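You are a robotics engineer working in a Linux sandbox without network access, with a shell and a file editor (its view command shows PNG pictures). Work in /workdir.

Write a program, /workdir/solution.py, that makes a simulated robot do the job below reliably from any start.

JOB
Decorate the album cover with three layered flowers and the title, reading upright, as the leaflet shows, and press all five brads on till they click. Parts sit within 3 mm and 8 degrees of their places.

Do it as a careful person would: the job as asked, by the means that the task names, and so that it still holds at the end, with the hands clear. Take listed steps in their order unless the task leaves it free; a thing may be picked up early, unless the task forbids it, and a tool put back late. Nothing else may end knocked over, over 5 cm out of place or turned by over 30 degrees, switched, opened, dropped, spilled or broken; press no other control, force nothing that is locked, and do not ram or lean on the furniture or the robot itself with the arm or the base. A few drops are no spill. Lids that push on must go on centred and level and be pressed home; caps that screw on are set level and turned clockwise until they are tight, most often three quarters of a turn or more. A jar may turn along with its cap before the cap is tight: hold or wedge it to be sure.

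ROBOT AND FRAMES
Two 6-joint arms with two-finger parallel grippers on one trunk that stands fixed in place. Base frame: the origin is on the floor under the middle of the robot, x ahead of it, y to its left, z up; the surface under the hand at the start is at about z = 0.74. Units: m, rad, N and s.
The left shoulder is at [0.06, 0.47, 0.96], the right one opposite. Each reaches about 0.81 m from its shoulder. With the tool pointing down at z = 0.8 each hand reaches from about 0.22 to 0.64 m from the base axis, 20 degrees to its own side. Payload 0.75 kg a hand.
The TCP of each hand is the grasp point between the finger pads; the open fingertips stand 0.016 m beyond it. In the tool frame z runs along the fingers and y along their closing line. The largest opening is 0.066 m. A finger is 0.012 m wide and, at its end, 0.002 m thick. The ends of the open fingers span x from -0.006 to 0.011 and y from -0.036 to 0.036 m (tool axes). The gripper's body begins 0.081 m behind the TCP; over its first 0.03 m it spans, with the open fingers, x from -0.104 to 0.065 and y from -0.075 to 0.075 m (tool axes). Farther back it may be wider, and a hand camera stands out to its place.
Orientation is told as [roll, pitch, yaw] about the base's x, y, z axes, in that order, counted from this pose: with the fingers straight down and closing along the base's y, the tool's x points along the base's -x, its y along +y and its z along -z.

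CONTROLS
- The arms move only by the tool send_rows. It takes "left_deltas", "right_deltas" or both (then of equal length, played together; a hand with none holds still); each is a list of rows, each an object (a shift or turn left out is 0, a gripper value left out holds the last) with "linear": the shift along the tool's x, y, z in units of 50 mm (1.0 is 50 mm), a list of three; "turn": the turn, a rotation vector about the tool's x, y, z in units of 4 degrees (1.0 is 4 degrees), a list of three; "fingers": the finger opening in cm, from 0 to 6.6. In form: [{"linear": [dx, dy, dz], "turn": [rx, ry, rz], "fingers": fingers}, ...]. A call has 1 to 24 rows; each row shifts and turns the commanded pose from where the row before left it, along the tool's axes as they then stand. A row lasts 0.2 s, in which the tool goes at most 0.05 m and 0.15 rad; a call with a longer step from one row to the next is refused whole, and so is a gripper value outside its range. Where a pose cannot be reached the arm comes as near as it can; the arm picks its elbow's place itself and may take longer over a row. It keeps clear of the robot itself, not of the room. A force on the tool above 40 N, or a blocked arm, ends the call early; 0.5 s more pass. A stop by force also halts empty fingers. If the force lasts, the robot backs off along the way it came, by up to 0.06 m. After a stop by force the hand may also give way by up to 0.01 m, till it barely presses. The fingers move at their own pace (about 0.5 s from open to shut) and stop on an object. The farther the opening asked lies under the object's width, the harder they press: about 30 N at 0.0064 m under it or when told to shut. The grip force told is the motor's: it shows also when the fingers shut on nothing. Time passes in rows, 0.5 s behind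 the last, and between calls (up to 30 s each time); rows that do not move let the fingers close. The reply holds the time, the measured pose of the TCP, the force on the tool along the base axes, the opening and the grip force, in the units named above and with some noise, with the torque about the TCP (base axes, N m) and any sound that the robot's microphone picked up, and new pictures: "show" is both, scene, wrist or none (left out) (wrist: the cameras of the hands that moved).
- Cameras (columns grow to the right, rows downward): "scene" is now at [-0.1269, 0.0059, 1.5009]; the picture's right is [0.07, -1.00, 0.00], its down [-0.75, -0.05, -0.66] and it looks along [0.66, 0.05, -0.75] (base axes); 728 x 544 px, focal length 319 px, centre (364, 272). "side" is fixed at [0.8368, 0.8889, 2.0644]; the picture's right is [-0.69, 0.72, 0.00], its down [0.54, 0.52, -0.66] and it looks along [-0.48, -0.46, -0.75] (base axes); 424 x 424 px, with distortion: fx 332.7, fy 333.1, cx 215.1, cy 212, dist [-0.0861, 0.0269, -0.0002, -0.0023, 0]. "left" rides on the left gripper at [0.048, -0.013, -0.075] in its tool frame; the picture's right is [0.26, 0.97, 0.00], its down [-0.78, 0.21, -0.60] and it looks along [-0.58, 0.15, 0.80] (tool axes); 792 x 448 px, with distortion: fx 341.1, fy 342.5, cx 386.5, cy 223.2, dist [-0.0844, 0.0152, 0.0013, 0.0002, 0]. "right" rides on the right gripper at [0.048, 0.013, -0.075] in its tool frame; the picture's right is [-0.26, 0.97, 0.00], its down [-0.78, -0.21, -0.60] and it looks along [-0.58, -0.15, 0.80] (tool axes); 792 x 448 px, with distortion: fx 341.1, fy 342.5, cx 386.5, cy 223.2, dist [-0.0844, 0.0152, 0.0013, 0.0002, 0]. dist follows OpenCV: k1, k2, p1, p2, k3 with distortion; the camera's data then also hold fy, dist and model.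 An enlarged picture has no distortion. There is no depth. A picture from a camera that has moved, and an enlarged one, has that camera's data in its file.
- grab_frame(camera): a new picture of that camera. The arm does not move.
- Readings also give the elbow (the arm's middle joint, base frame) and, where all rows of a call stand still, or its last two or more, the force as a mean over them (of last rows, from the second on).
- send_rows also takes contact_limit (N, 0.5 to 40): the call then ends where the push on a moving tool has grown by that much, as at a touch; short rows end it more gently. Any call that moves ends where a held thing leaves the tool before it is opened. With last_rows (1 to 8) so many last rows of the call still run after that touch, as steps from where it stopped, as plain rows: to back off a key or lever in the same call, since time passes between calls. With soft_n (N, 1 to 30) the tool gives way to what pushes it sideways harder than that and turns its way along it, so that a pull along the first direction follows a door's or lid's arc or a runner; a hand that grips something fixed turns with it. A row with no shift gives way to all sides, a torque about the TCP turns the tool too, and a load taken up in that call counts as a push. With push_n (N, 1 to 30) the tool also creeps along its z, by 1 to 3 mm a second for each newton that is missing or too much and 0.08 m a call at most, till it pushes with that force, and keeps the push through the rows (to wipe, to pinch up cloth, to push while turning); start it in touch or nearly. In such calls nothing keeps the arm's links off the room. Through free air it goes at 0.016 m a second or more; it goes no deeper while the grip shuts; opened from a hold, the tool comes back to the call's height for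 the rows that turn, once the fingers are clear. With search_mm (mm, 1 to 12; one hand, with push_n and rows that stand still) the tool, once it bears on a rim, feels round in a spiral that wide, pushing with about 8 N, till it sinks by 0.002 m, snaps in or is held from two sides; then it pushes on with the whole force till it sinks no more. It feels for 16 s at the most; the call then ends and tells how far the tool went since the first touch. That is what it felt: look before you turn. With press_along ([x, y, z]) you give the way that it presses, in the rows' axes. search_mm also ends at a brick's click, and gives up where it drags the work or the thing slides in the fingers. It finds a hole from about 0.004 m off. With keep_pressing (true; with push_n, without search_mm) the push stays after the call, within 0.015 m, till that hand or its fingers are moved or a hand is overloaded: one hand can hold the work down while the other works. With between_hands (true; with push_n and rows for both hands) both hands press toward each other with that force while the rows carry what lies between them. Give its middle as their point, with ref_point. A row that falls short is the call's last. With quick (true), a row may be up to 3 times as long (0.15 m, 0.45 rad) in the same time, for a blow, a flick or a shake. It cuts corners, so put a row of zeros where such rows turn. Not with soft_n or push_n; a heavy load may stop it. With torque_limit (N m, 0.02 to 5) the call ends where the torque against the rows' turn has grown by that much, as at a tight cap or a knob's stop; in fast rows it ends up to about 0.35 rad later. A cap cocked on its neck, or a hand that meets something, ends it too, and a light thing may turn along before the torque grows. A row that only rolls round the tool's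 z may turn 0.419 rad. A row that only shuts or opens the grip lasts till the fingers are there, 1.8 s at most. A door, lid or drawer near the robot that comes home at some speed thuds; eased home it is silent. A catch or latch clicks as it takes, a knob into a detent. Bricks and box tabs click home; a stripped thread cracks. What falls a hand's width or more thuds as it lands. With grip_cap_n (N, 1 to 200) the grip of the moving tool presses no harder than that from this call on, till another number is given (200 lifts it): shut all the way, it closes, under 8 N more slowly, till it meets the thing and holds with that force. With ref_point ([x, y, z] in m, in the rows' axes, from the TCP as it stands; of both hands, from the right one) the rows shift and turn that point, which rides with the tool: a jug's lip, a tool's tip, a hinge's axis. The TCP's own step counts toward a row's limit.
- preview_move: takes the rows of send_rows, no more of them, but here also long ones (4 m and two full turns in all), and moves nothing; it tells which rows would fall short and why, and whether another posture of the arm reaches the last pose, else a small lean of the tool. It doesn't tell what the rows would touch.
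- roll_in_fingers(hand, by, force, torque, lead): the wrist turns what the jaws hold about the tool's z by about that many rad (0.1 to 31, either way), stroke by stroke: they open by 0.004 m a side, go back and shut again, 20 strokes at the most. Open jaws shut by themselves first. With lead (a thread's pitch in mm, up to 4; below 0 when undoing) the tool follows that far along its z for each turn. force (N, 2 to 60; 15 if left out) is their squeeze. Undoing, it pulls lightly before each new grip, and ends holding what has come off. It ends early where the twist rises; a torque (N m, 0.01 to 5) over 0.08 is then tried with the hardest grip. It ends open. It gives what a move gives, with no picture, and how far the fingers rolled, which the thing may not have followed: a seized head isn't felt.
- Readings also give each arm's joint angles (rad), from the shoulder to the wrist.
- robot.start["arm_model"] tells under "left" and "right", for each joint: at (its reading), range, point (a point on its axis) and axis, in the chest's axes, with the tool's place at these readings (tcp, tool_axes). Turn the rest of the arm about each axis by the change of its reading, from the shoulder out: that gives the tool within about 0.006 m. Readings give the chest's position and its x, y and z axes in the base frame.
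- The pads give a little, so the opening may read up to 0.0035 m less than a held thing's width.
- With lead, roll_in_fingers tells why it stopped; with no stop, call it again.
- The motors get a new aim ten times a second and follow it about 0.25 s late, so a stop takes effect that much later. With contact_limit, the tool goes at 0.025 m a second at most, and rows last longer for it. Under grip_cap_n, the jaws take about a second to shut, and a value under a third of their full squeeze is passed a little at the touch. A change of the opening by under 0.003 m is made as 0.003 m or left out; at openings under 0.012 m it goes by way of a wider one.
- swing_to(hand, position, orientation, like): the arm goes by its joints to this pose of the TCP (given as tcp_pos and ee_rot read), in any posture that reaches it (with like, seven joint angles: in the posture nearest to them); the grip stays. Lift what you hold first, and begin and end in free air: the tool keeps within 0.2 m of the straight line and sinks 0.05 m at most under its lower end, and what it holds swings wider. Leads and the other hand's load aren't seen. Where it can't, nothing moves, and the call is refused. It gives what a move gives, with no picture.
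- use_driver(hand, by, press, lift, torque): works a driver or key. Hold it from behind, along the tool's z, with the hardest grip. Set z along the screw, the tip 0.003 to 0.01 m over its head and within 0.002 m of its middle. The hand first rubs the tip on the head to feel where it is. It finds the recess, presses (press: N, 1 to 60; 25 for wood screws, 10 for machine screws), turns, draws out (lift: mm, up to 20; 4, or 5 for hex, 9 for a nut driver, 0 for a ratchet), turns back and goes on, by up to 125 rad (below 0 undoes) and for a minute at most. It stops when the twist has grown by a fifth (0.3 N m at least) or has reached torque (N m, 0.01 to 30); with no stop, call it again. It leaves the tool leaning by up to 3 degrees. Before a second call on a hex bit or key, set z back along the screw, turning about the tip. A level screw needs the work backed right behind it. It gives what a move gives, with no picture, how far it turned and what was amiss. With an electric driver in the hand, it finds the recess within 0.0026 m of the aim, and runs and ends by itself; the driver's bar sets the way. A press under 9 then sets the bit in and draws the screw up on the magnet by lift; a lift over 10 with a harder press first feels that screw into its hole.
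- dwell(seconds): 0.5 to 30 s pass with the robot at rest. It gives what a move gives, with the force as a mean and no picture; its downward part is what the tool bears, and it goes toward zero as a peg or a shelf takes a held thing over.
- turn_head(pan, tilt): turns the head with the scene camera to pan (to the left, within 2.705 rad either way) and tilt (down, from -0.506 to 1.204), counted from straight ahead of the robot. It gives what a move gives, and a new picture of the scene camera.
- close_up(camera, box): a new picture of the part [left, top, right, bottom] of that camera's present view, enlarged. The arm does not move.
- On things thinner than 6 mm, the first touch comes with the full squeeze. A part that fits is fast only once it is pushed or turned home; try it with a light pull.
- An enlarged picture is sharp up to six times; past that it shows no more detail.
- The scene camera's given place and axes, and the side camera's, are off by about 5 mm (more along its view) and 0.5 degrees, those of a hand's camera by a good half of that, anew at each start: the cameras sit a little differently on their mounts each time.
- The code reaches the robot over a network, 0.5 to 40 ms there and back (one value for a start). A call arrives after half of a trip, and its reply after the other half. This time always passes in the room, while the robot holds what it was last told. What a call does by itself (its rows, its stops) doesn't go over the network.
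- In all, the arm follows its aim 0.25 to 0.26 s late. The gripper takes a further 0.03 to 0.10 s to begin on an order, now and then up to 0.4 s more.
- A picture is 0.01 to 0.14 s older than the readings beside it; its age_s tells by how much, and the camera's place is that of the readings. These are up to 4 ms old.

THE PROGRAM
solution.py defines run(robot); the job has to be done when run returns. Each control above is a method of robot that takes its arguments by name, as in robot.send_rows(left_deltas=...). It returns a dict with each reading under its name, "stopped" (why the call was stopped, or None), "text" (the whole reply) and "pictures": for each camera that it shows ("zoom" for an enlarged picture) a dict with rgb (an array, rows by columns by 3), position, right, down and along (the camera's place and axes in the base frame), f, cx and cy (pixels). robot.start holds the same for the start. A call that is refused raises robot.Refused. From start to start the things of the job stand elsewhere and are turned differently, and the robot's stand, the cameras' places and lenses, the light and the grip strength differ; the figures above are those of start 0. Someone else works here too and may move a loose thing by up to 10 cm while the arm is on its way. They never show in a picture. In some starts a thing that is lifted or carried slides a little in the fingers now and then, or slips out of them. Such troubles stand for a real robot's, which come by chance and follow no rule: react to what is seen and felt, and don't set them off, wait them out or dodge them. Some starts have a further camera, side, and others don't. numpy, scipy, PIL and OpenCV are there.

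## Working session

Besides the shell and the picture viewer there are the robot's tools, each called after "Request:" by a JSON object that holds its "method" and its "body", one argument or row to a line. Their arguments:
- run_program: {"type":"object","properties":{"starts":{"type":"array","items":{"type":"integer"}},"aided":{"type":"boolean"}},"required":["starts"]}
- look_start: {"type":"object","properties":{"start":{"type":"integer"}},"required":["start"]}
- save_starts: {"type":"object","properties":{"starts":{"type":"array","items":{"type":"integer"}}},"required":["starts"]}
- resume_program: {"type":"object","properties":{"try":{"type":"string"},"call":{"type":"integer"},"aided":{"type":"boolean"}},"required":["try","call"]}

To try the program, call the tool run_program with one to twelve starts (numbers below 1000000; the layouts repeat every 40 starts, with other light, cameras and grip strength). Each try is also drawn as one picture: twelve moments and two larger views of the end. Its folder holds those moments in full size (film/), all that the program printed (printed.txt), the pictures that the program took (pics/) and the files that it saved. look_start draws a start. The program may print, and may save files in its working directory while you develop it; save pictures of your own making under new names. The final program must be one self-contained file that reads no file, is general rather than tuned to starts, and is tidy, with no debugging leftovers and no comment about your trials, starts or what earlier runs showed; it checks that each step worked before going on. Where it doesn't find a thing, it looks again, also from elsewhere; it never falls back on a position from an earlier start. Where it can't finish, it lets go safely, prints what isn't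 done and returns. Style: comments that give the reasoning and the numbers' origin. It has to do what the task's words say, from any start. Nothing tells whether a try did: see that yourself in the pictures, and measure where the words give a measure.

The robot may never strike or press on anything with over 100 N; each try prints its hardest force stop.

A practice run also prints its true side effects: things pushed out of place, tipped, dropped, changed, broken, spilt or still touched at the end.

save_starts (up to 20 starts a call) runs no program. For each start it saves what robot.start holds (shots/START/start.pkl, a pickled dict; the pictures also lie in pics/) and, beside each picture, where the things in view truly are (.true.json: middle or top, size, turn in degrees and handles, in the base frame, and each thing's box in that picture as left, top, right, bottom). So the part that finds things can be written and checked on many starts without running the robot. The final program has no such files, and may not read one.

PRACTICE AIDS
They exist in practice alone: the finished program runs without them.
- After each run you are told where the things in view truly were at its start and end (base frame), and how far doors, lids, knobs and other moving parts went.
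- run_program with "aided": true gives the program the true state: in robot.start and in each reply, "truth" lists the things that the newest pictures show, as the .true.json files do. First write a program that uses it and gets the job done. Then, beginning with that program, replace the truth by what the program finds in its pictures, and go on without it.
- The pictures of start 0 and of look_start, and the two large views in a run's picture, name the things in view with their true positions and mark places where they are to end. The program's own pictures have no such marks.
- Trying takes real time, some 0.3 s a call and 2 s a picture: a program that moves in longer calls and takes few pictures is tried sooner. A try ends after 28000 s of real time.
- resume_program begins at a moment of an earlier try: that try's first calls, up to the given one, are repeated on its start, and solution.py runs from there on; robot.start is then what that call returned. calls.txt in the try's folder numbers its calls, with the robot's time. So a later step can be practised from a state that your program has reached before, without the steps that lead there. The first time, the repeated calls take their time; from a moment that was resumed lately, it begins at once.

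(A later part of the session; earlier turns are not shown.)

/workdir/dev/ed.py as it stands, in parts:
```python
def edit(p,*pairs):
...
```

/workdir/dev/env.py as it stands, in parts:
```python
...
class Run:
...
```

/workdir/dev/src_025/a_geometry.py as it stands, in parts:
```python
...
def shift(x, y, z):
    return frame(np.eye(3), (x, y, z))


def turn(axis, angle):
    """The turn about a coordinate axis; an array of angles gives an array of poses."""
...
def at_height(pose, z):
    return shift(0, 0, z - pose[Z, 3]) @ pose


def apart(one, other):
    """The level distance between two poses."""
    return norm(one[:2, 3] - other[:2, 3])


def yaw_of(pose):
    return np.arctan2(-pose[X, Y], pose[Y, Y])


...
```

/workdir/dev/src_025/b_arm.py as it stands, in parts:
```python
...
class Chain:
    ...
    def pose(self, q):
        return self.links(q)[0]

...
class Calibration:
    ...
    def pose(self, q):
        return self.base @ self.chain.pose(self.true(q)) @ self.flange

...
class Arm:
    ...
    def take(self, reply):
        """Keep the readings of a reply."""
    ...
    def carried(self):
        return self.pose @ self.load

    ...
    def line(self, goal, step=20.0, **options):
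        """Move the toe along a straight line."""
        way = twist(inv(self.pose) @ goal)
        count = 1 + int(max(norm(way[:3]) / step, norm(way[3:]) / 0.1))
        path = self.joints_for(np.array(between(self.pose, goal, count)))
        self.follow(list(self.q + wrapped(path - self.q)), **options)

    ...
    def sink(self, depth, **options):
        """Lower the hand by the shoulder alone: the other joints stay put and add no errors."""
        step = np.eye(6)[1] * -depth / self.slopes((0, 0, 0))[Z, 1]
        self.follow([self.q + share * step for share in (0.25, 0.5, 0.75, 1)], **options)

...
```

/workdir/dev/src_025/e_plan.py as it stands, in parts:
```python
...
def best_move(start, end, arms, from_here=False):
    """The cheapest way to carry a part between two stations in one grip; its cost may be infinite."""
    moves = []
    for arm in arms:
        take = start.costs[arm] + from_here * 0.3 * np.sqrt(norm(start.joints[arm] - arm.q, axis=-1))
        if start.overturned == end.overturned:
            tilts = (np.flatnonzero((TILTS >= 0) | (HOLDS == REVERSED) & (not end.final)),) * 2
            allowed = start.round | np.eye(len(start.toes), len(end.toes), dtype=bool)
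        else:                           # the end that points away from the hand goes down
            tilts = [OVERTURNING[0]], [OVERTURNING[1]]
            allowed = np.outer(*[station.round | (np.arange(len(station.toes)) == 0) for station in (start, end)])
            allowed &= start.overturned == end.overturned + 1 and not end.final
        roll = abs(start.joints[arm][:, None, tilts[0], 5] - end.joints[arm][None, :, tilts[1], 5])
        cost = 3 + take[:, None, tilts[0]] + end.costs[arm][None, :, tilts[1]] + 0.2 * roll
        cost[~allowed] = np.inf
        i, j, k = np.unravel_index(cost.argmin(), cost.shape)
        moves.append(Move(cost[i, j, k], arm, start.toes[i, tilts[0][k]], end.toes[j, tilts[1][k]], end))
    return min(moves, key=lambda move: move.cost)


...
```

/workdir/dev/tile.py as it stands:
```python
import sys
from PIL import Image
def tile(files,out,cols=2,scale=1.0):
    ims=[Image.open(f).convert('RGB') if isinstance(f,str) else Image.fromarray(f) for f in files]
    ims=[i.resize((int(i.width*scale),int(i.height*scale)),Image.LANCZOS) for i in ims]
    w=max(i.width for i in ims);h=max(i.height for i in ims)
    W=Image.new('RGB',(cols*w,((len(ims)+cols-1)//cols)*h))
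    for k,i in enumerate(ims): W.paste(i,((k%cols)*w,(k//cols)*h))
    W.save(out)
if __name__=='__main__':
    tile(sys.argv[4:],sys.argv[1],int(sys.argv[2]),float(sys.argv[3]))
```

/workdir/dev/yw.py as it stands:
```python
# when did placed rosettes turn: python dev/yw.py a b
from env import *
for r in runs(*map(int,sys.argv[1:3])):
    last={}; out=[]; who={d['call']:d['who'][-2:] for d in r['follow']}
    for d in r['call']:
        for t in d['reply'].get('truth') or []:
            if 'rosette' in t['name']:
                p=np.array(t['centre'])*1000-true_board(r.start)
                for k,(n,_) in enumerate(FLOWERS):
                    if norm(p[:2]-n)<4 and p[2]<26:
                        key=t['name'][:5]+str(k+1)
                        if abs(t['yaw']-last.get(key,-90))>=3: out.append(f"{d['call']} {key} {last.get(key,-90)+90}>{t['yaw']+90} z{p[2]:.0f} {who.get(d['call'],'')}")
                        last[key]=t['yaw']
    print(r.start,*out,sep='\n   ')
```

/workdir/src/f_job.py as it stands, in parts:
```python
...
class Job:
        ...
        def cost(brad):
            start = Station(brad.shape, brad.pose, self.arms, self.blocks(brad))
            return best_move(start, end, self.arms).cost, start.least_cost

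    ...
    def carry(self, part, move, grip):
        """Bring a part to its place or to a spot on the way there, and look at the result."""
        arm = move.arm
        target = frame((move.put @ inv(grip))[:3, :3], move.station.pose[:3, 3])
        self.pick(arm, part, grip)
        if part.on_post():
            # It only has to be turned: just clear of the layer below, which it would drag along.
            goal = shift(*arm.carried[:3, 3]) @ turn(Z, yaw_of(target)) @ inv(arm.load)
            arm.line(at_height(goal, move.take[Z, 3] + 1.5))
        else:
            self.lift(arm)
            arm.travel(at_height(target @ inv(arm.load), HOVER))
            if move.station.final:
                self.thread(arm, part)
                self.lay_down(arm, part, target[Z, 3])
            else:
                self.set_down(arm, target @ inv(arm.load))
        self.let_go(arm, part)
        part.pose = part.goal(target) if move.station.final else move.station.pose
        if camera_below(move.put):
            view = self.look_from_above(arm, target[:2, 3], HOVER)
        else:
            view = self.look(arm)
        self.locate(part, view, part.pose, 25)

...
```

Request:
{"method": "run_program", "body": {
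  "starts": [256,257,259,263,266,270],
  "aided": true
}}

```text
start 256: the program ran to its end; ended at 838 s after 527 calls; force stops 0; side effects: none; picture: runs/026_start256/film.png
truly, at the start (base frame, m): large paper rosette middle [0.495, 0.195, 0.772], turned -90.0 degrees; large paper rosette middle [0.315, 0.195, 0.772], turned -90.0 degrees; large paper rosette middle [0.405, 0.195, 0.772], turned -90.0 degrees; medium paper rosette middle [0.315, 0.105, 0.772], turned -90.0 degrees; medium paper rosette middle [0.405, 0.105, 0.772], turned -90.0 degrees; medium paper rosette middle [0.495, 0.105, 0.772], turned -90.0 degrees; small paper rosette middle [0.405, -0.32, 0.772], turned -90.0 degrees; small paper rosette middle [0.495, -0.32, 0.772], turned -90.0 degrees; small paper rosette middle [0.315, -0.32, 0.772], turned -90.0 degrees; title plate middle [0.3, -0.07, 0.77], turned -90.0 degrees; copper brad middle [0.408, -0.293, 0.763], turned -173.0 degrees; copper brad middle [0.53, -0.2, 0.763], turned -117.0 degrees; copper brad middle [0.46, -0.274, 0.763], turned 92.0 degrees; copper brad middle [0.288, -0.385, 0.763], turned 0.0 degrees; copper brad middle [0.354, -0.284, 0.763], turned 179.0 degrees; cover project board middle [0.415, -0.07, 0.757], turned -90.0 degrees
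truly, at the end (base frame, m): large paper rosette middle [0.4, -0.011, 0.763], turned -91.0 degrees; large paper rosette middle [0.505, -0.024, 0.763], turned -90.0 degrees; large paper rosette middle [0.51, -0.124, 0.763], turned -92.0 degrees; medium paper rosette middle [0.4, -0.012, 0.768], turned -91.0 degrees; medium paper rosette middle [0.505, -0.024, 0.768], turned -90.0 degrees; medium paper rosette middle [0.51, -0.124, 0.768], turned -92.0 degrees; small paper rosette middle [0.399, -0.012, 0.772], turned -91.0 degrees; small paper rosette middle [0.505, -0.024, 0.772], turned -90.0 degrees; small paper rosette middle [0.509, -0.125, 0.772], turned -88.0 degrees; title plate middle [0.3, -0.07, 0.77], turned -90.0 degrees; copper brad middle [0.408, -0.293, 0.763], turned -172.0 degrees; copper brad middle [0.53, -0.2, 0.763], turned -117.0 degrees; copper brad middle [0.46, -0.274, 0.763], turned 92.0 degrees; copper brad middle [0.288, -0.385, 0.763], turned 0.0 degrees; copper brad middle [0.354, -0.284, 0.763], turned 179.0 degrees; cloth middle [0.624, 0.433, 0.746], its own corners [[0.486, 0.535, 0.743], [0.485, 0.328, 0.745], [0.775, 0.353, 0.741], [0.762, 0.491, 0.741]], 59% lying open
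Looking again: the right arm did not get through (stopped in row 6 (right hand): the held thing left the tool; the commanded pose is now the measured one).
real 2078 cpu 156 {'swing_to': [13, 69], 'turn_head+pic': [1, 4], 'close_up+pic': [18, 24], 'send_rows': [376, 1371], 'send_rows+pic': [119, 401]}

start 257: the program ran to its end; ended at 633 s after 397 calls; force stops 0; side effects: none; picture: runs/026_start257/film.png
truly, at the start (base frame, m): large paper rosette middle [0.545, 0.245, 0.772], turned -90.0 degrees; large paper rosette middle [0.365, 0.245, 0.772], turned -90.0 degrees; large paper rosette middle [0.455, 0.245, 0.772], turned -90.0 degrees; medium paper rosette middle [0.365, 0.155, 0.772], turned -90.0 degrees; medium paper rosette middle [0.455, 0.155, 0.772], turned -90.0 degrees; medium paper rosette middle [0.545, 0.155, 0.772], turned -90.0 degrees; small paper rosette middle [0.455, -0.27, 0.772], turned -90.0 degrees; small paper rosette middle [0.545, -0.27, 0.772], turned -90.0 degrees; small paper rosette middle [0.365, -0.27, 0.772], turned -90.0 degrees; title plate middle [0.35, -0.02, 0.77], turned -90.0 degrees; copper brad middle [0.356, -0.159, 0.763], turned 75.0 degrees; copper brad middle [0.509, -0.23, 0.763], turned 12.0 degrees; copper brad middle [0.398, -0.155, 0.763], turned -142.0 degrees; copper brad middle [0.304, -0.294, 0.763], turned -88.0 degrees; copper brad middle [0.599, -0.148, 0.763], turned -110.0 degrees; cover project board middle [0.465, -0.02, 0.757], turned -90.0 degrees
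truly, at the end (base frame, m): large paper rosette middle [0.449, 0.038, 0.763], turned -89.0 degrees; large paper rosette middle [0.554, 0.025, 0.763], turned -89.0 degrees; large paper rosette middle [0.559, -0.075, 0.763], turned -85.0 degrees; medium paper rosette middle [0.449, 0.038, 0.768], turned -89.0 degrees; medium paper rosette middle [0.554, 0.025, 0.768], turned -89.0 degrees; medium paper rosette middle [0.559, -0.074, 0.768], turned -86.0 degrees; small paper rosette middle [0.449, 0.038, 0.772], turned -92.0 degrees; small paper rosette middle [0.554, 0.026, 0.772], turned -91.0 degrees; small paper rosette middle [0.559, -0.075, 0.772], turned -88.0 degrees; title plate middle [0.35, -0.02, 0.77], turned -90.0 degrees; copper brad middle [0.509, -0.23, 0.763], turned 12.0 degrees; copper brad middle [0.398, -0.155, 0.763], turned -142.0 degrees; copper brad middle [0.304, -0.294, 0.763], turned -88.0 degrees; copper brad middle [0.599, -0.148, 0.763], turned -110.0 degrees; cloth middle [0.674, 0.483, 0.746], its own corners [[0.536, 0.586, 0.743], [0.535, 0.378, 0.745], [0.825, 0.403, 0.741], [0.811, 0.542, 0.741]], 59% lying open
real 1547 cpu 106 {'swing_to': [13, 61], 'turn_head+pic': [1, 4], 'close_up+pic': [12, 14], 'send_rows': [279, 1019], 'send_rows+pic': [92, 312]}

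start 259: the program ran to its end; ended at 694 s after 450 calls; force stops 0; side effects: none; picture: runs/026_start259/film.png
truly, at the start (base frame, m): large paper rosette middle [0.495, 0.245, 0.772], turned -90.0 degrees; large paper rosette middle [0.315, 0.245, 0.772], turned -90.0 degrees; large paper rosette middle [0.405, 0.245, 0.772], turned -90.0 degrees; medium paper rosette middle [0.315, 0.155, 0.772], turned -90.0 degrees; medium paper rosette middle [0.405, 0.155, 0.772], turned -90.0 degrees; medium paper rosette middle [0.495, 0.155, 0.772], turned -90.0 degrees; small paper rosette middle [0.405, -0.27, 0.772], turned -90.0 degrees; small paper rosette middle [0.495, -0.27, 0.772], turned -90.0 degrees; small paper rosette middle [0.315, -0.27, 0.772], turned -90.0 degrees; title plate middle [0.3, -0.02, 0.77], turned -90.0 degrees; copper brad middle [0.376, -0.162, 0.763], turned 44.0 degrees; copper brad middle [0.286, -0.169, 0.763], turned -79.0 degrees; copper brad middle [0.444, -0.16, 0.763], turned -48.0 degrees; copper brad middle [0.287, -0.283, 0.763], turned -9.0 degrees; copper brad middle [0.292, -0.211, 0.763], turned 60.0 degrees; cover project board middle [0.415, -0.02, 0.757], turned -90.0 degrees
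truly, at the end (base frame, m): large paper rosette middle [0.4, 0.038, 0.763], turned -89.0 degrees; large paper rosette middle [0.505, 0.024, 0.763], turned -89.0 degrees; large paper rosette middle [0.509, -0.075, 0.763], turned -92.0 degrees; medium paper rosette middle [0.4, 0.038, 0.768], turned -89.0 degrees; medium paper rosette middle [0.505, 0.025, 0.768], turned -91.0 degrees; medium paper rosette middle [0.509, -0.075, 0.768], turned -92.0 degrees; small paper rosette middle [0.4, 0.037, 0.772], turned -93.0 degrees; small paper rosette middle [0.505, 0.025, 0.772], turned -91.0 degrees; small paper rosette middle [0.509, -0.075, 0.772], turned -87.0 degrees; title plate middle [0.3, -0.02, 0.77], turned -90.0 degrees; copper brad middle [0.376, -0.162, 0.763], turned 44.0 degrees; copper brad middle [0.286, -0.169, 0.763], turned -79.0 degrees; copper brad middle [0.444, -0.16, 0.763], turned -48.0 degrees; copper brad middle [0.287, -0.283, 0.763], turned -9.0 degrees; copper brad middle [0.292, -0.211, 0.763], turned 60.0 degrees; cloth middle [0.624, 0.483, 0.746], its own corners [[0.486, 0.585, 0.743], [0.485, 0.378, 0.745], [0.775, 0.403, 0.741], [0.761, 0.542, 0.741]], 59% lying open
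real 1809 cpu 119 {'swing_to': [13, 73], 'turn_head+pic': [1, 4], 'close_up+pic': [12, 18], 'send_rows': [319, 1156], 'send_rows+pic': [105, 377]}

start 263: the program ran to its end; ended at 888 s after 519 calls; force stops 0; side effects: none; picture: runs/026_start263/film.png
truly, at the start (base frame, m): large paper rosette middle [0.545, 0.245, 0.772], turned -90.0 degrees; large paper rosette middle [0.365, 0.245, 0.772], turned -90.0 degrees; large paper rosette middle [0.455, 0.245, 0.772], turned -90.0 degrees; medium paper rosette middle [0.365, 0.155, 0.772], turned -90.0 degrees; medium paper rosette middle [0.455, 0.155, 0.772], turned -90.0 degrees; medium paper rosette middle [0.545, 0.155, 0.772], turned -90.0 degrees; small paper rosette middle [0.455, -0.27, 0.772], turned -90.0 degrees; small paper rosette middle [0.545, -0.27, 0.772], turned -90.0 degrees; small paper rosette middle [0.365, -0.27, 0.772], turned -90.0 degrees; title plate middle [0.35, -0.02, 0.77], turned -90.0 degrees; copper brad middle [0.471, -0.192, 0.763], turned -70.0 degrees; copper brad middle [0.32, -0.185, 0.763], turned -119.0 degrees; copper brad middle [0.616, -0.297, 0.763], turned 152.0 degrees; copper brad middle [0.569, -0.251, 0.763], turned -174.0 degrees; copper brad middle [0.405, -0.209, 0.763], turned -172.0 degrees; cover project board middle [0.465, -0.02, 0.757], turned -90.0 degrees
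truly, at the end (base frame, m): large paper rosette middle [0.449, 0.038, 0.763], turned -92.0 degrees; large paper rosette middle [0.554, 0.026, 0.763], turned -94.0 degrees; large paper rosette middle [0.56, -0.074, 0.763], turned -87.0 degrees; medium paper rosette middle [0.45, 0.038, 0.768], turned -91.0 degrees; medium paper rosette middle [0.554, 0.026, 0.768], turned -89.0 degrees; medium paper rosette middle [0.56, -0.075, 0.768], turned -39.0 degrees; small paper rosette middle [0.45, 0.038, 0.772], turned -90.0 degrees; small paper rosette middle [0.555, 0.026, 0.772], turned -90.0 degrees; small paper rosette middle [0.56, -0.075, 0.772], turned -84.0 degrees; title plate middle [0.35, -0.02, 0.77], turned -90.0 degrees; copper brad middle [0.471, -0.192, 0.763], turned -70.0 degrees; copper brad middle [0.616, -0.297, 0.763], turned 152.0 degrees; copper brad middle [0.525, -0.173, 0.763], turned -174.0 degrees; copper brad middle [0.405, -0.209, 0.763], turned -172.0 degrees; cloth middle [0.674, 0.483, 0.746], its own corners [[0.536, 0.585, 0.743], [0.535, 0.378, 0.745], [0.825, 0.403, 0.741], [0.812, 0.541, 0.741]], 59% lying open
real 2186 cpu 133 {'swing_to': [15, 80], 'turn_head+pic': [1, 4], 'close_up+pic': [12, 20], 'send_rows': [370, 1453], 'send_rows+pic': [121, 432]}

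start 266: the program ran to its end; ended at 987 s after 634 calls; force stops 0; side effects: none; picture: runs/026_start266/film.png
truly, at the start (base frame, m): large paper rosette middle [0.545, 0.245, 0.772], turned -90.0 degrees; large paper rosette middle [0.365, 0.245, 0.772], turned -90.0 degrees; large paper rosette middle [0.455, 0.245, 0.772], turned -90.0 degrees; medium paper rosette middle [0.365, 0.155, 0.772], turned -90.0 degrees; medium paper rosette middle [0.455, 0.155, 0.772], turned -90.0 degrees; medium paper rosette middle [0.545, 0.155, 0.772], turned -90.0 degrees; small paper rosette middle [0.455, -0.27, 0.772], turned -90.0 degrees; small paper rosette middle [0.545, -0.27, 0.772], turned -90.0 degrees; small paper rosette middle [0.365, -0.27, 0.772], turned -90.0 degrees; title plate middle [0.35, -0.02, 0.77], turned -90.0 degrees; copper brad middle [0.489, -0.192, 0.763], turned 135.0 degrees; copper brad middle [0.424, -0.159, 0.763], turned 137.0 degrees; copper brad middle [0.352, -0.315, 0.763], turned -126.0 degrees; copper brad middle [0.618, -0.271, 0.763], turned -178.0 degrees; cover project board middle [0.465, -0.02, 0.757], turned -90.0 degrees; fern album cover middle [0.505, -0.02, 0.769], turned -90.0 degrees
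truly, at the end (base frame, m): large paper rosette middle [0.45, 0.039, 0.763], turned -91.0 degrees; large paper rosette middle [0.555, 0.026, 0.763], turned -94.0 degrees; large paper rosette middle [0.561, -0.074, 0.763], turned -88.0 degrees; medium paper rosette middle [0.45, 0.039, 0.768], turned -91.0 degrees; medium paper rosette middle [0.555, 0.026, 0.768], turned -85.0 degrees; medium paper rosette middle [0.561, -0.074, 0.768], turned -86.0 degrees; small paper rosette middle [0.45, 0.039, 0.772], turned -91.0 degrees; small paper rosette middle [0.555, 0.026, 0.772], turned -31.0 degrees; small paper rosette middle [0.56, -0.074, 0.772], turned -88.0 degrees; title plate middle [0.35, -0.02, 0.77], turned -90.0 degrees; copper brad middle [0.489, -0.192, 0.763], turned 135.0 degrees; copper brad middle [0.424, -0.159, 0.763], turned 137.0 degrees; copper brad middle [0.352, -0.315, 0.763], turned -126.0 degrees; copper brad middle [0.618, -0.271, 0.763], turned -178.0 degrees; cloth middle [0.674, 0.483, 0.746], its own corners [[0.536, 0.585, 0.743], [0.535, 0.378, 0.745], [0.825, 0.403, 0.741], [0.812, 0.541, 0.741]], 59% lying open
real 2822 cpu 143 {'swing_to': [15, 88], 'turn_head+pic': [1, 4], 'close_up+pic': [12, 16], 'send_rows': [461, 1967], 'send_rows+pic': [145, 564]}

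start 270: the program ran to its end; ended at 766 s after 559 calls; force stops 0; side effects: none; picture: runs/026_start270/film.png
truly, at the start (base frame, m): large paper rosette middle [0.595, 0.145, 0.772], turned -90.0 degrees; large paper rosette middle [0.415, 0.145, 0.772], turned -90.0 degrees; large paper rosette middle [0.505, 0.145, 0.772], turned -90.0 degrees; medium paper rosette middle [0.415, 0.055, 0.772], turned -90.0 degrees; medium paper rosette middle [0.505, 0.055, 0.772], turned -90.0 degrees; medium paper rosette middle [0.595, 0.055, 0.772], turned -90.0 degrees; small paper rosette middle [0.505, -0.37, 0.772], turned -90.0 degrees; small paper rosette middle [0.595, -0.37, 0.772], turned -90.0 degrees; small paper rosette middle [0.415, -0.37, 0.772], turned -90.0 degrees; title plate middle [0.4, -0.12, 0.77], turned -90.0 degrees; copper brad middle [0.416, -0.332, 0.763], turned 100.0 degrees; copper brad middle [0.63, -0.256, 0.763], turned -138.0 degrees; copper brad middle [0.643, -0.37, 0.763], turned -92.0 degrees; copper brad middle [0.549, -0.327, 0.763], turned -89.0 degrees; copper brad middle [0.67, -0.281, 0.763], turned -179.0 degrees; cover project board middle [0.515, -0.12, 0.757], turned -90.0 degrees
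truly, at the end (base frame, m): large paper rosette middle [0.5, -0.063, 0.763], turned -90.0 degrees; large paper rosette middle [0.605, -0.075, 0.763], turned -90.0 degrees; large paper rosette middle [0.61, -0.175, 0.763], turned -90.0 degrees; medium paper rosette middle [0.5, -0.063, 0.768], turned -90.0 degrees; medium paper rosette middle [0.606, -0.076, 0.768], turned -90.0 degrees; medium paper rosette middle [0.61, -0.175, 0.768], turned -91.0 degrees; small paper rosette middle [0.5, -0.062, 0.772], turned -89.0 degrees; small paper rosette middle [0.605, -0.076, 0.772], turned -90.0 degrees; small paper rosette middle [0.61, -0.175, 0.772], turned -91.0 degrees; title plate middle [0.4, -0.12, 0.77], turned -90.0 degrees; copper brad middle [0.416, -0.332, 0.763], turned 100.0 degrees; copper brad middle [0.63, -0.256, 0.763], turned -138.0 degrees; copper brad middle [0.643, -0.37, 0.763], turned -91.0 degrees; copper brad middle [0.549, -0.327, 0.763], turned -89.0 degrees; copper brad middle [0.67, -0.281, 0.763], turned -179.0 degrees; cover project board middle [0.515, -0.12, 0.757], turned -90.0 degrees
real 2034 cpu 141 {'swing_to': [11, 50], 'turn_head+pic': [1, 4], 'close_up+pic': [12, 14], 'send_rows': [390, 1270], 'send_rows+pic': [145, 530]}
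```

```bash
cd /workdir/dev; python yw.py 26 26 2>&1 | sed "s/\['//; s/', '/./; s/'\]//; s/\.0//g; s/carry\.//" | tr '\n' ';' | sed 's/;   / | /g' | tr ';' '\n'
```

```text
256 | 79 large1 0>-14 z18 thread.sink | 188 mediu1 1>7 z14 lay_down.line | 202 mediu1 7>0 z10 line | 306 mediu3 0>-13 z20 thread.sink | 329 small1 0>-10 z19 thread.sink | 354 small2 0>13 z19 thread.sink | 401 mediu3 -14>0 z12 line | 401 small3 -3>11 z17 line | 419 small3 11>-1 z15 line | 435 large1 -14>0 z5 line | 435 mediu1 0>13 z10 line | 435 small1 -9>4 z15 line | 454 mediu1 14>0 z10 line | 454 small1 5>-6 z14 line | 475 small1 -6>-1 z16 line | 496 small2 12>2 z17 line
257 | 252 small1 0>11 z19 thread.sink | 276 small2 0>-14 z21 thread.sink | 333 small1 10>-1 z16 line | 360 large2 0>5 z5 line | 360 mediu2 0>4 z10 line | 360 small2 -15>2 z16 line
259 | 56 large1 0>-11 z16 thread.sink | 134 large3 0>12 z20 thread.sink | 241 mediu3 0>13 z20 thread.sink | 295 small2 0>13 z18 thread.sink | 317 small3 0>-9 z18 thread.sink | 338 large3 13>0 z6 line | 338 mediu3 13>0 z10 line | 338 small3 -9>-22 z15 line | 340 small3 -22>-14 z14  | 356 small3 -14>-3 z15 line | 372 large1 -12>0 z6 line | 372 mediu1 0>12 z11 line | 372 small1 0>12 z16 line | 387 small1 12>9 z15  | 388 mediu1 10>-1 z10 line | 388 small1 9>-2 z14 line | 413 small2 11>3 z15 line
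263 | 102 large2 0>-16 z20 thread.sink | 130 large3 0>-13 z25 thread.settle | 157 mediu1 0>10 z18 thread.sink | 206 mediu2 0>16 z19 thread.sink | 230 mediu3 0>-15 z22 thread.sink | 262 small1 0>13 z20 thread.sink | 292 small2 0>-10 z20 thread.sink | 331 large3 -13>-2 z5 line | 331 mediu3 -14>-3 z10 line | 331 small3 -2>10 z15 line | 353 small3 10>-2 z15 line | 374 large1 1>-8 z5 line | 374 mediu1 11>1 z10 line | 374 small1 12>2 z15 line | 401 large2 -15>0 z7 line | 401 mediu2 16>30 z12 line | 401 small2 -11>4 z16 line | 421 mediu2 29>17 z10  | 421 small2 2>-27 z15  | 422 large2 -2>3 z5 line | 422 mediu2 17>51 z12 line | 422 small2 -27>6 z17 line | 451 large1 -8>0 z5 line | 451 mediu1 1>9 z10 line | 451 small1 1>9 z15 line | 468 small1 10>6 z15  | 469 large1 0>-5 z5 line | 469 mediu1 7>1 z10 line | 469 small1 6>0 z15 line
266 | 61 large1 0>-14 z20 thread.sink | 136 large3 0>-14 z19 thread.sink | 203 mediu2 0>11 z19 thread.sink | 227 mediu3 0>8 z20 thread.sink | 276 small1 0>15 z21 thread.sink | 307 small2 0>-8 z21 thread.sink | 330 small3 0>8 z19 thread.sink | 350 large3 -14>0 z6 line | 350 mediu3 9>22 z11 line | 350 small3 8>22 z15 line | 367 mediu3 22>0 z13 line | 367 small3 22>0 z17 line | 385 large1 -12>0 z5 line | 385 mediu1 0>13 z10 line | 385 small1 16>27 z14 line | 405 large1 0>-6 z5 line | 405 mediu1 13>3 z10 line | 405 small1 27>17 z15 line | 426 mediu1 3>7 z11 line | 426 small1 18>28 z17 line | 428 small1 28>22 z15  | 429 mediu1 5>2 z10 lift.sink | 438 large1 -6>-1 z5 line | 438 mediu1 3>9 z10 line | 438 small1 20>28 z16 line | 460 mediu1 5>8 z10 pick.line | 460 small1 25>29 z14 pick.line | 463 small1 29>25 z15  | 464 small1 25>28 z16 line | 487 small1 26>23 z14 pick.settle | 502 large1 -3>-7 z6 line | 502 small1 24>27 z16 line | 516 large1 -7>-4 z6 line | 516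 mediu1 2>5 z11 line | 529 large1 -3>-7 z6 line | 529 mediu1 6>2 z11 line | 541 small1 28>39 z14  | 542 large1 -8>-12 z6 line | 542 mediu1 2>-3 z10 line | 542 small1 39>33 z17 line | 556 small1 34>47 z14  | 557 large1 -11>-5 z5 line | 557 mediu1 -2>4 z10 line | 557 small1 47>59 z14 line | 578 mediu2 12>0 z11 line | 578 small2 -6>-17 z16 line | 597 large2 -1>2 z5 line | 597 mediu2 0>4 z10 line | 597 small2 -18>2 z16 line
270 | 145 large3 0>-10 z24 thread.settle | 218 mediu2 0>13 z20 thread.sink | 304 small3 0>9 z25 thread.settle | 325 large3 -10>0 z8 line | 325 mediu3 1>9 z12 line | 325 small3 10>18 z17 line | 340 large3 0>-8 z5 line | 340 mediu3 9>1 z10 line | 340 small3 18>10 z14 line | 359 large3 -9>-17 z5 line | 359 mediu3 0>-8 z10 line | 359 small3 9>1 z14 line | 388 large2 -1>-9 z5 line | 388 mediu2 8>0 z10 line | 388 small2 -1>-9 z14 line | 404 small2 -9>2 z15 line | 420 large3 -17>-1 z7 line | 420 mediu3 -8>8 z11 line | 420 small3 1>17 z16 line | 440 large3 -1>-5 z5 line | 440 mediu3 9>1 z10 line | 440 small3 18>10 z14 line | 456 mediu3 1>-4 z10 line | 456 small3 9>1 z15 line | 478 large2 -9>0 z8 line | 478 mediu2 0>8 z13 line | 478 small2 0>8 z17 line | 497 mediu2 9>1 z12 line | 497 small2 10>2 z16 line | 515 large3 -9>0 z8 line | 515 mediu3 -5>4 z13 line | 515 small3 0>8 z17 line | 534 mediu3 3>0 z10 line | 534 small3 8>1 z14 line
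```

```bash
cd /workdir/dev; python - <<'E'
from ed import edit
edit('f_job.py',
('''            # It only has to be turned: just clear of the layer below, which it would drag along.
            goal = shift(*arm.carried[:3, 3]) @ turn(Z, yaw_of(target)) @ inv(arm.load)
            arm.line(at_height(goal, move.take[Z, 3] + 1.5))
''','''            # It only has to be turned, clear of the layer below, which it would drag along.
            arm.sink(-3.5)
            goal = shift(*arm.carried[:3, 3]) @ turn(Z, yaw_of(target)) @ inv(arm.load)
            arm.line(at_height(goal, max(arm.pose[Z, 3], move.take[Z, 3] + 3)))
'''))
E
./tlf 026_start266 405 565 | cut -c1-200 | grep -v missing | head -50
```

```text
410 found pic 96 pose[90.2 45. 10.5 0.6] quality 0.66 TRUE[89. 45. 10.] 4.0 t0
416 MOVE small white rosette 6.6 left [88.1 46.7 14.2] (-35, 36) [88.8 47.3 14.2] (-54, 36)
421 found pic 99 pose[90.2 45.7 15.5 18.6] quality 0.89 TRUE[89. 45. 14.] 18.0 t0
425 gripped pic 100 pose[90.9 45.3 15.8 18.5] quality 0.86 before[ 87.8 48. 13.5 145. ] toe[ 87.8 47.4 13.8 145.1] take[ 87.9 47.3 14.2 144.6] width 26.10 TRUE[90. 45. 15.] 18.0 t0
431 found pic 101 pose[89.7 45.3 15.5 21.9] quality 0.80 TRUE[90. 45. 15.] 20.0 t5
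431 MOVE small white rosette 4.8 left [87.3 46.7 14.2] (-32, 33) [88.8 47.3 14.2] (-54, 33)
433 found pic 102 pose[89.7 45.2 15.5 20. ] quality 0.87 TRUE[90. 45. 15.] 20.0 t5
437 gripped pic 103 pose[90.3 45.2 17.1 21. ] quality 0.84 before[ 88.1 46.8 14.2 145.8] toe[ 88.8 45.8 15.9 145.8] take[ 87.4 46.7 14.2 146. ] width 25.80 TRUE[90. 44. 15.] 20.0 t0
443 found pic 104 pose[90.6 44.7 15.5 28.5] quality 0.84 TRUE[91. 44. 15.] 27.0 t5
443 MOVE small white rosette 5.0 left [88.1 45.9 14.2] (-26, 33) [88.8 47.3 14.2] (-54, 33)
445 found pic 105 pose[90.6 44.7 15.5 27.7] quality 0.92 TRUE[91. 44. 15.] 27.0 t5
450 gripped pic 106 pose[90.8 45.1 15.5 27.2] quality 0.90 before[ 88. 45.3 14.8 153.2] toe[ 87.7 46.7 14.4 153.1] take[ 88.1 45.9 14.2 153.7] width 26.10 TRUE[91. 44. 15.] 27.0 t0
456 found pic 107 pose[90.2 44.8 15.5 27.4] quality 0.80 TRUE[90. 44. 15.] 25.0 t5
456 MOVE small white rosette 4.9 left [87.7 46. 14.2] (-27, 33) [88.8 47.3 14.2] (-54, 33)
458 found pic 108 pose[90.1 44.7 15.5 25.3] quality 0.89 TRUE[90. 44. 15.] 25.0 t5
463 gripped pic 109 pose[90.3 44.7 16.9 26.3] quality 0.88 before[ 87.4 45.8 14.6 151.3] toe[ 88.3 45.5 16. 151.2] take[ 87.8 46. 14.2 151.3] width 26.10 TRUE[90. 44. 15.] 25.0 t0
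469 found pic 110 pose[90.5 44.7 15.5 29.6] quality 0.84 TRUE[90. 44. 15.] 27.0 t4
469 MOVE small white rosette 5.0 left [88. 45.9 14.2] (-24, 33) [88.8 47.3 14.2] (-54, 33)
471 found pic 111 pose[90.4 44.7 15.5 28. ] quality 0.87 TRUE[90. 44. 15.] 27.0 t4
475 gripped pic 112 pose[90.7 45.8 15.5 27.7] quality 0.91 before[ 87.6 46.6 13.4 153.8] toe[ 88. 47.1 13.1 154. ] take[ 87.9 45.9 14.2 154. ] width 26.10 TRUE[91. 45. 14.] 28.0 t1
481 found pic 113 pose[89.9 44.9 15.5 28.4] quality 0.80 TRUE[90. 45. 15.] 26.0 t5
481 MOVE small white rosette 4.9 left [87.4 46.1 14.2] (-26, 33) [88.8 47.3 14.2] (-54, 33)
483 found pic 114 pose[89.9 44.9 15.5 26.3] quality 0.87 TRUE[90. 45. 15.] 26.0 t5
488 gripped pic 115 pose[90.2 44.5 15.5 25.2] quality 0.90 before[ 87.5 45.7 13.5 152.1] toe[ 87.5 46. 13.4 152.2] take[ 87.4 46.2 14.2 152.3] width 26.10 TRUE[90. 44. 14.] 25.0 t0
494 found pic 116 pose[90.4 44.5 15.5 26.4] quality 0.83 TRUE[90. 44. 15.] 24.0 t5
494 MOVE small white rosette 4.9 left [88. 45.7 14.2] (-28, 33) [88.8 47.3 14.2] (-54, 33)
496 found pic 117 pose[90.6 44.6 15.5 25.1] quality 0.91 TRUE[90. 44. 15.] 24.0 t5
501 gripped pic 118 pose[90.2 44.8 16. 24.9] quality 0.90 before[ 88.2 46.1 14.8 150.9] toe[ 88.7 45.4 15.3 150.7] take[ 88.2 46. 14.2 151.1] width 25.80 TRUE[90. 44. 14.] 24.0 t2
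507 found pic 119 pose[90.3 44.8 15.5 28.1] quality 0.82 TRUE[90. 44. 15.] 26.0 t5
507 MOVE small white rosette 5.0 left [87.8 46. 14.2] (-26, 33) [88.8 47.3 14.2] (-54, 33)
509 found pic 120 pose[90.3 44.8 15.5 26.6] quality 0.85 TRUE[90. 44. 15.] 26.0 t5
515 gripped pic 121 pose[90. 44.8 15.8 27.1] quality 0.89 before[ 87.2 46.5 13.5 152.8] toe[ 87.2 46.3 13.9 153. ] take[ 87.9 46.1 14.2 152.6] width 26.10 TRUE[90. 44. 15.] 27.0 t0
521 found pic 122 pose[90. 44.9 15.5 28.6] quality 0.82 TRUE[89. 45. 15.] 27.0 t5
521 MOVE small white rosette 4.9 left [87.5 46.1 14.2] (-25, 33) [88.8 47.3 14.2] (-54, 33)
523 found pic 123 pose[90. 44.8 15.5 26.6] quality 0.88 TRUE[89. 45. 15.] 27.0 t5
528 gripped pic 124 pose[90.6 45.6 15.5 27.1] quality 0.89 before[ 87. 46.4 13.4 152.2] toe[ 87.4 47.2 13. 152.2] take[ 87.6 46.1 14.2 152.6] width 26.10 TRUE[90. 46. 14.] 27.0 t0
534 found pic 125 pose[ 90.3 44.7 15.5 -29.4] quality 0.81 TRUE[90. 45. 15.] 28.0 t5
534 MOVE small white rosette 6.4 left [88.5 46.8 14.2] (-47, 36) [87.8 45.9 14.2] (-18, 36)
537 found pic 126 pose[ 90.3 44.7 15.5 -31.6] quality 0.91 TRUE[90. 45. 15.] 28.0 t5
541 gripped pic 127 pose[ 90.8 45.5 15.5 -19.8] quality 0.87 before[ 88.5 47.5 14.5 130.2] toe[ 88.5 48.3 13.6 130.6] take[ 88.5 46.8 14.2 130.4] width 26.10 TRUE[91. 45. 14.] 39.0 t1
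547 found pic 128 pose[ 90.9 45.2 15.5 -25.8] quality 0.89 TRUE[91. 45. 15.] 34.0 t5
547 MOVE small white rosette 6.2 left [90.4 47.9 14.2] (-80, 36) [88.8 47.3 14.2] (-54, 36)
549 found pic 129 pose[ 90.9 45.2 15.5 -26.3] quality 0.84 TRUE[91. 45. 15.] 34.0 t5
556 gripped pic 130 pose[ 91.2 45.5 15.7 -13. ] quality 0.86 before[90.7 48.2 14. 99.9] toe[90.6 48.1 14.2 99.9] take[90.5 47.9 14.2 99.7] width 26.10 TRUE[91. 45. 14.] 47.0 t2
562 found pic 131 pose[89.9 45.7 15.5 -0.6] quality 0.87 TRUE[89. 46. 14.] 59.0 t0
```

```bash
cd /workdir/dev; python - <<'E'
from env import *
r=Run('026_start266')
for d in r['follow']:
    if d['call'] in (426,438,451,464,542,557): print(d['call'],d['q0'],d['goal'],d['q'],d['who'][-2:])
E
```

```text
426 [ 0.76  0.93  1.13 -0.19  0.48 -2.86] [ 0.68  0.94  1.12  0.33  0.51 -3.64] [ 0.69  0.94  1.11  0.31  0.51 -3.05] ['carry', 'line']
438 [ 0.76  0.96  1.05 -0.16  0.58 -2.87] [ 0.68  0.97  1.03  0.29  0.61 -3.63] [ 0.68  0.97  1.02  0.27  0.62 -3.05] ['carry', 'line']
451 [ 0.78  0.98  1.   -0.25  0.65 -2.67] [ 0.68  0.98  1.01  0.27  0.65 -3.58] [ 0.69  0.98  1.    0.26  0.66 -3.04] ['carry', 'line']
464 [ 0.78  0.97  1.02 -0.25  0.62 -2.7 ] [ 0.68  0.97  1.02  0.29  0.62 -3.62] [ 0.68  0.97  1.02  0.27  0.63 -3.04] ['carry', 'line']
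542 [0.7  0.94 1.13 0.25 0.47 2.77] [ 0.78  0.94  1.12 -0.32  0.5   3.64] [ 0.78  0.94  1.12 -0.32  0.51  3.05] ['carry', 'line']
557 [0.6  1.07 0.84 0.59 0.88 2.01] [0.64 0.99 1.   0.51 0.68 2.26] [0.63 0.99 1.   0.51 0.69 2.25] ['carry', 'line']
```

```bash
cd /workdir/dev; python - <<'E'
from ed import edit
edit('e_plan.py',
('''        cost[~allowed] = np.inf
''','''        cost[~allowed] = np.inf
        if end.final and apart(start.pose, end.pose) < 3:
            cost[roll > 2] = np.inf     # down at a post the hand cannot spin to its range's other end
'''))
E
cd ..; python dev/build.py rec.py; awk 'length>110 {print FILENAME": "FNR": "length}' src/*.py | wc -l
```

```text
30
```

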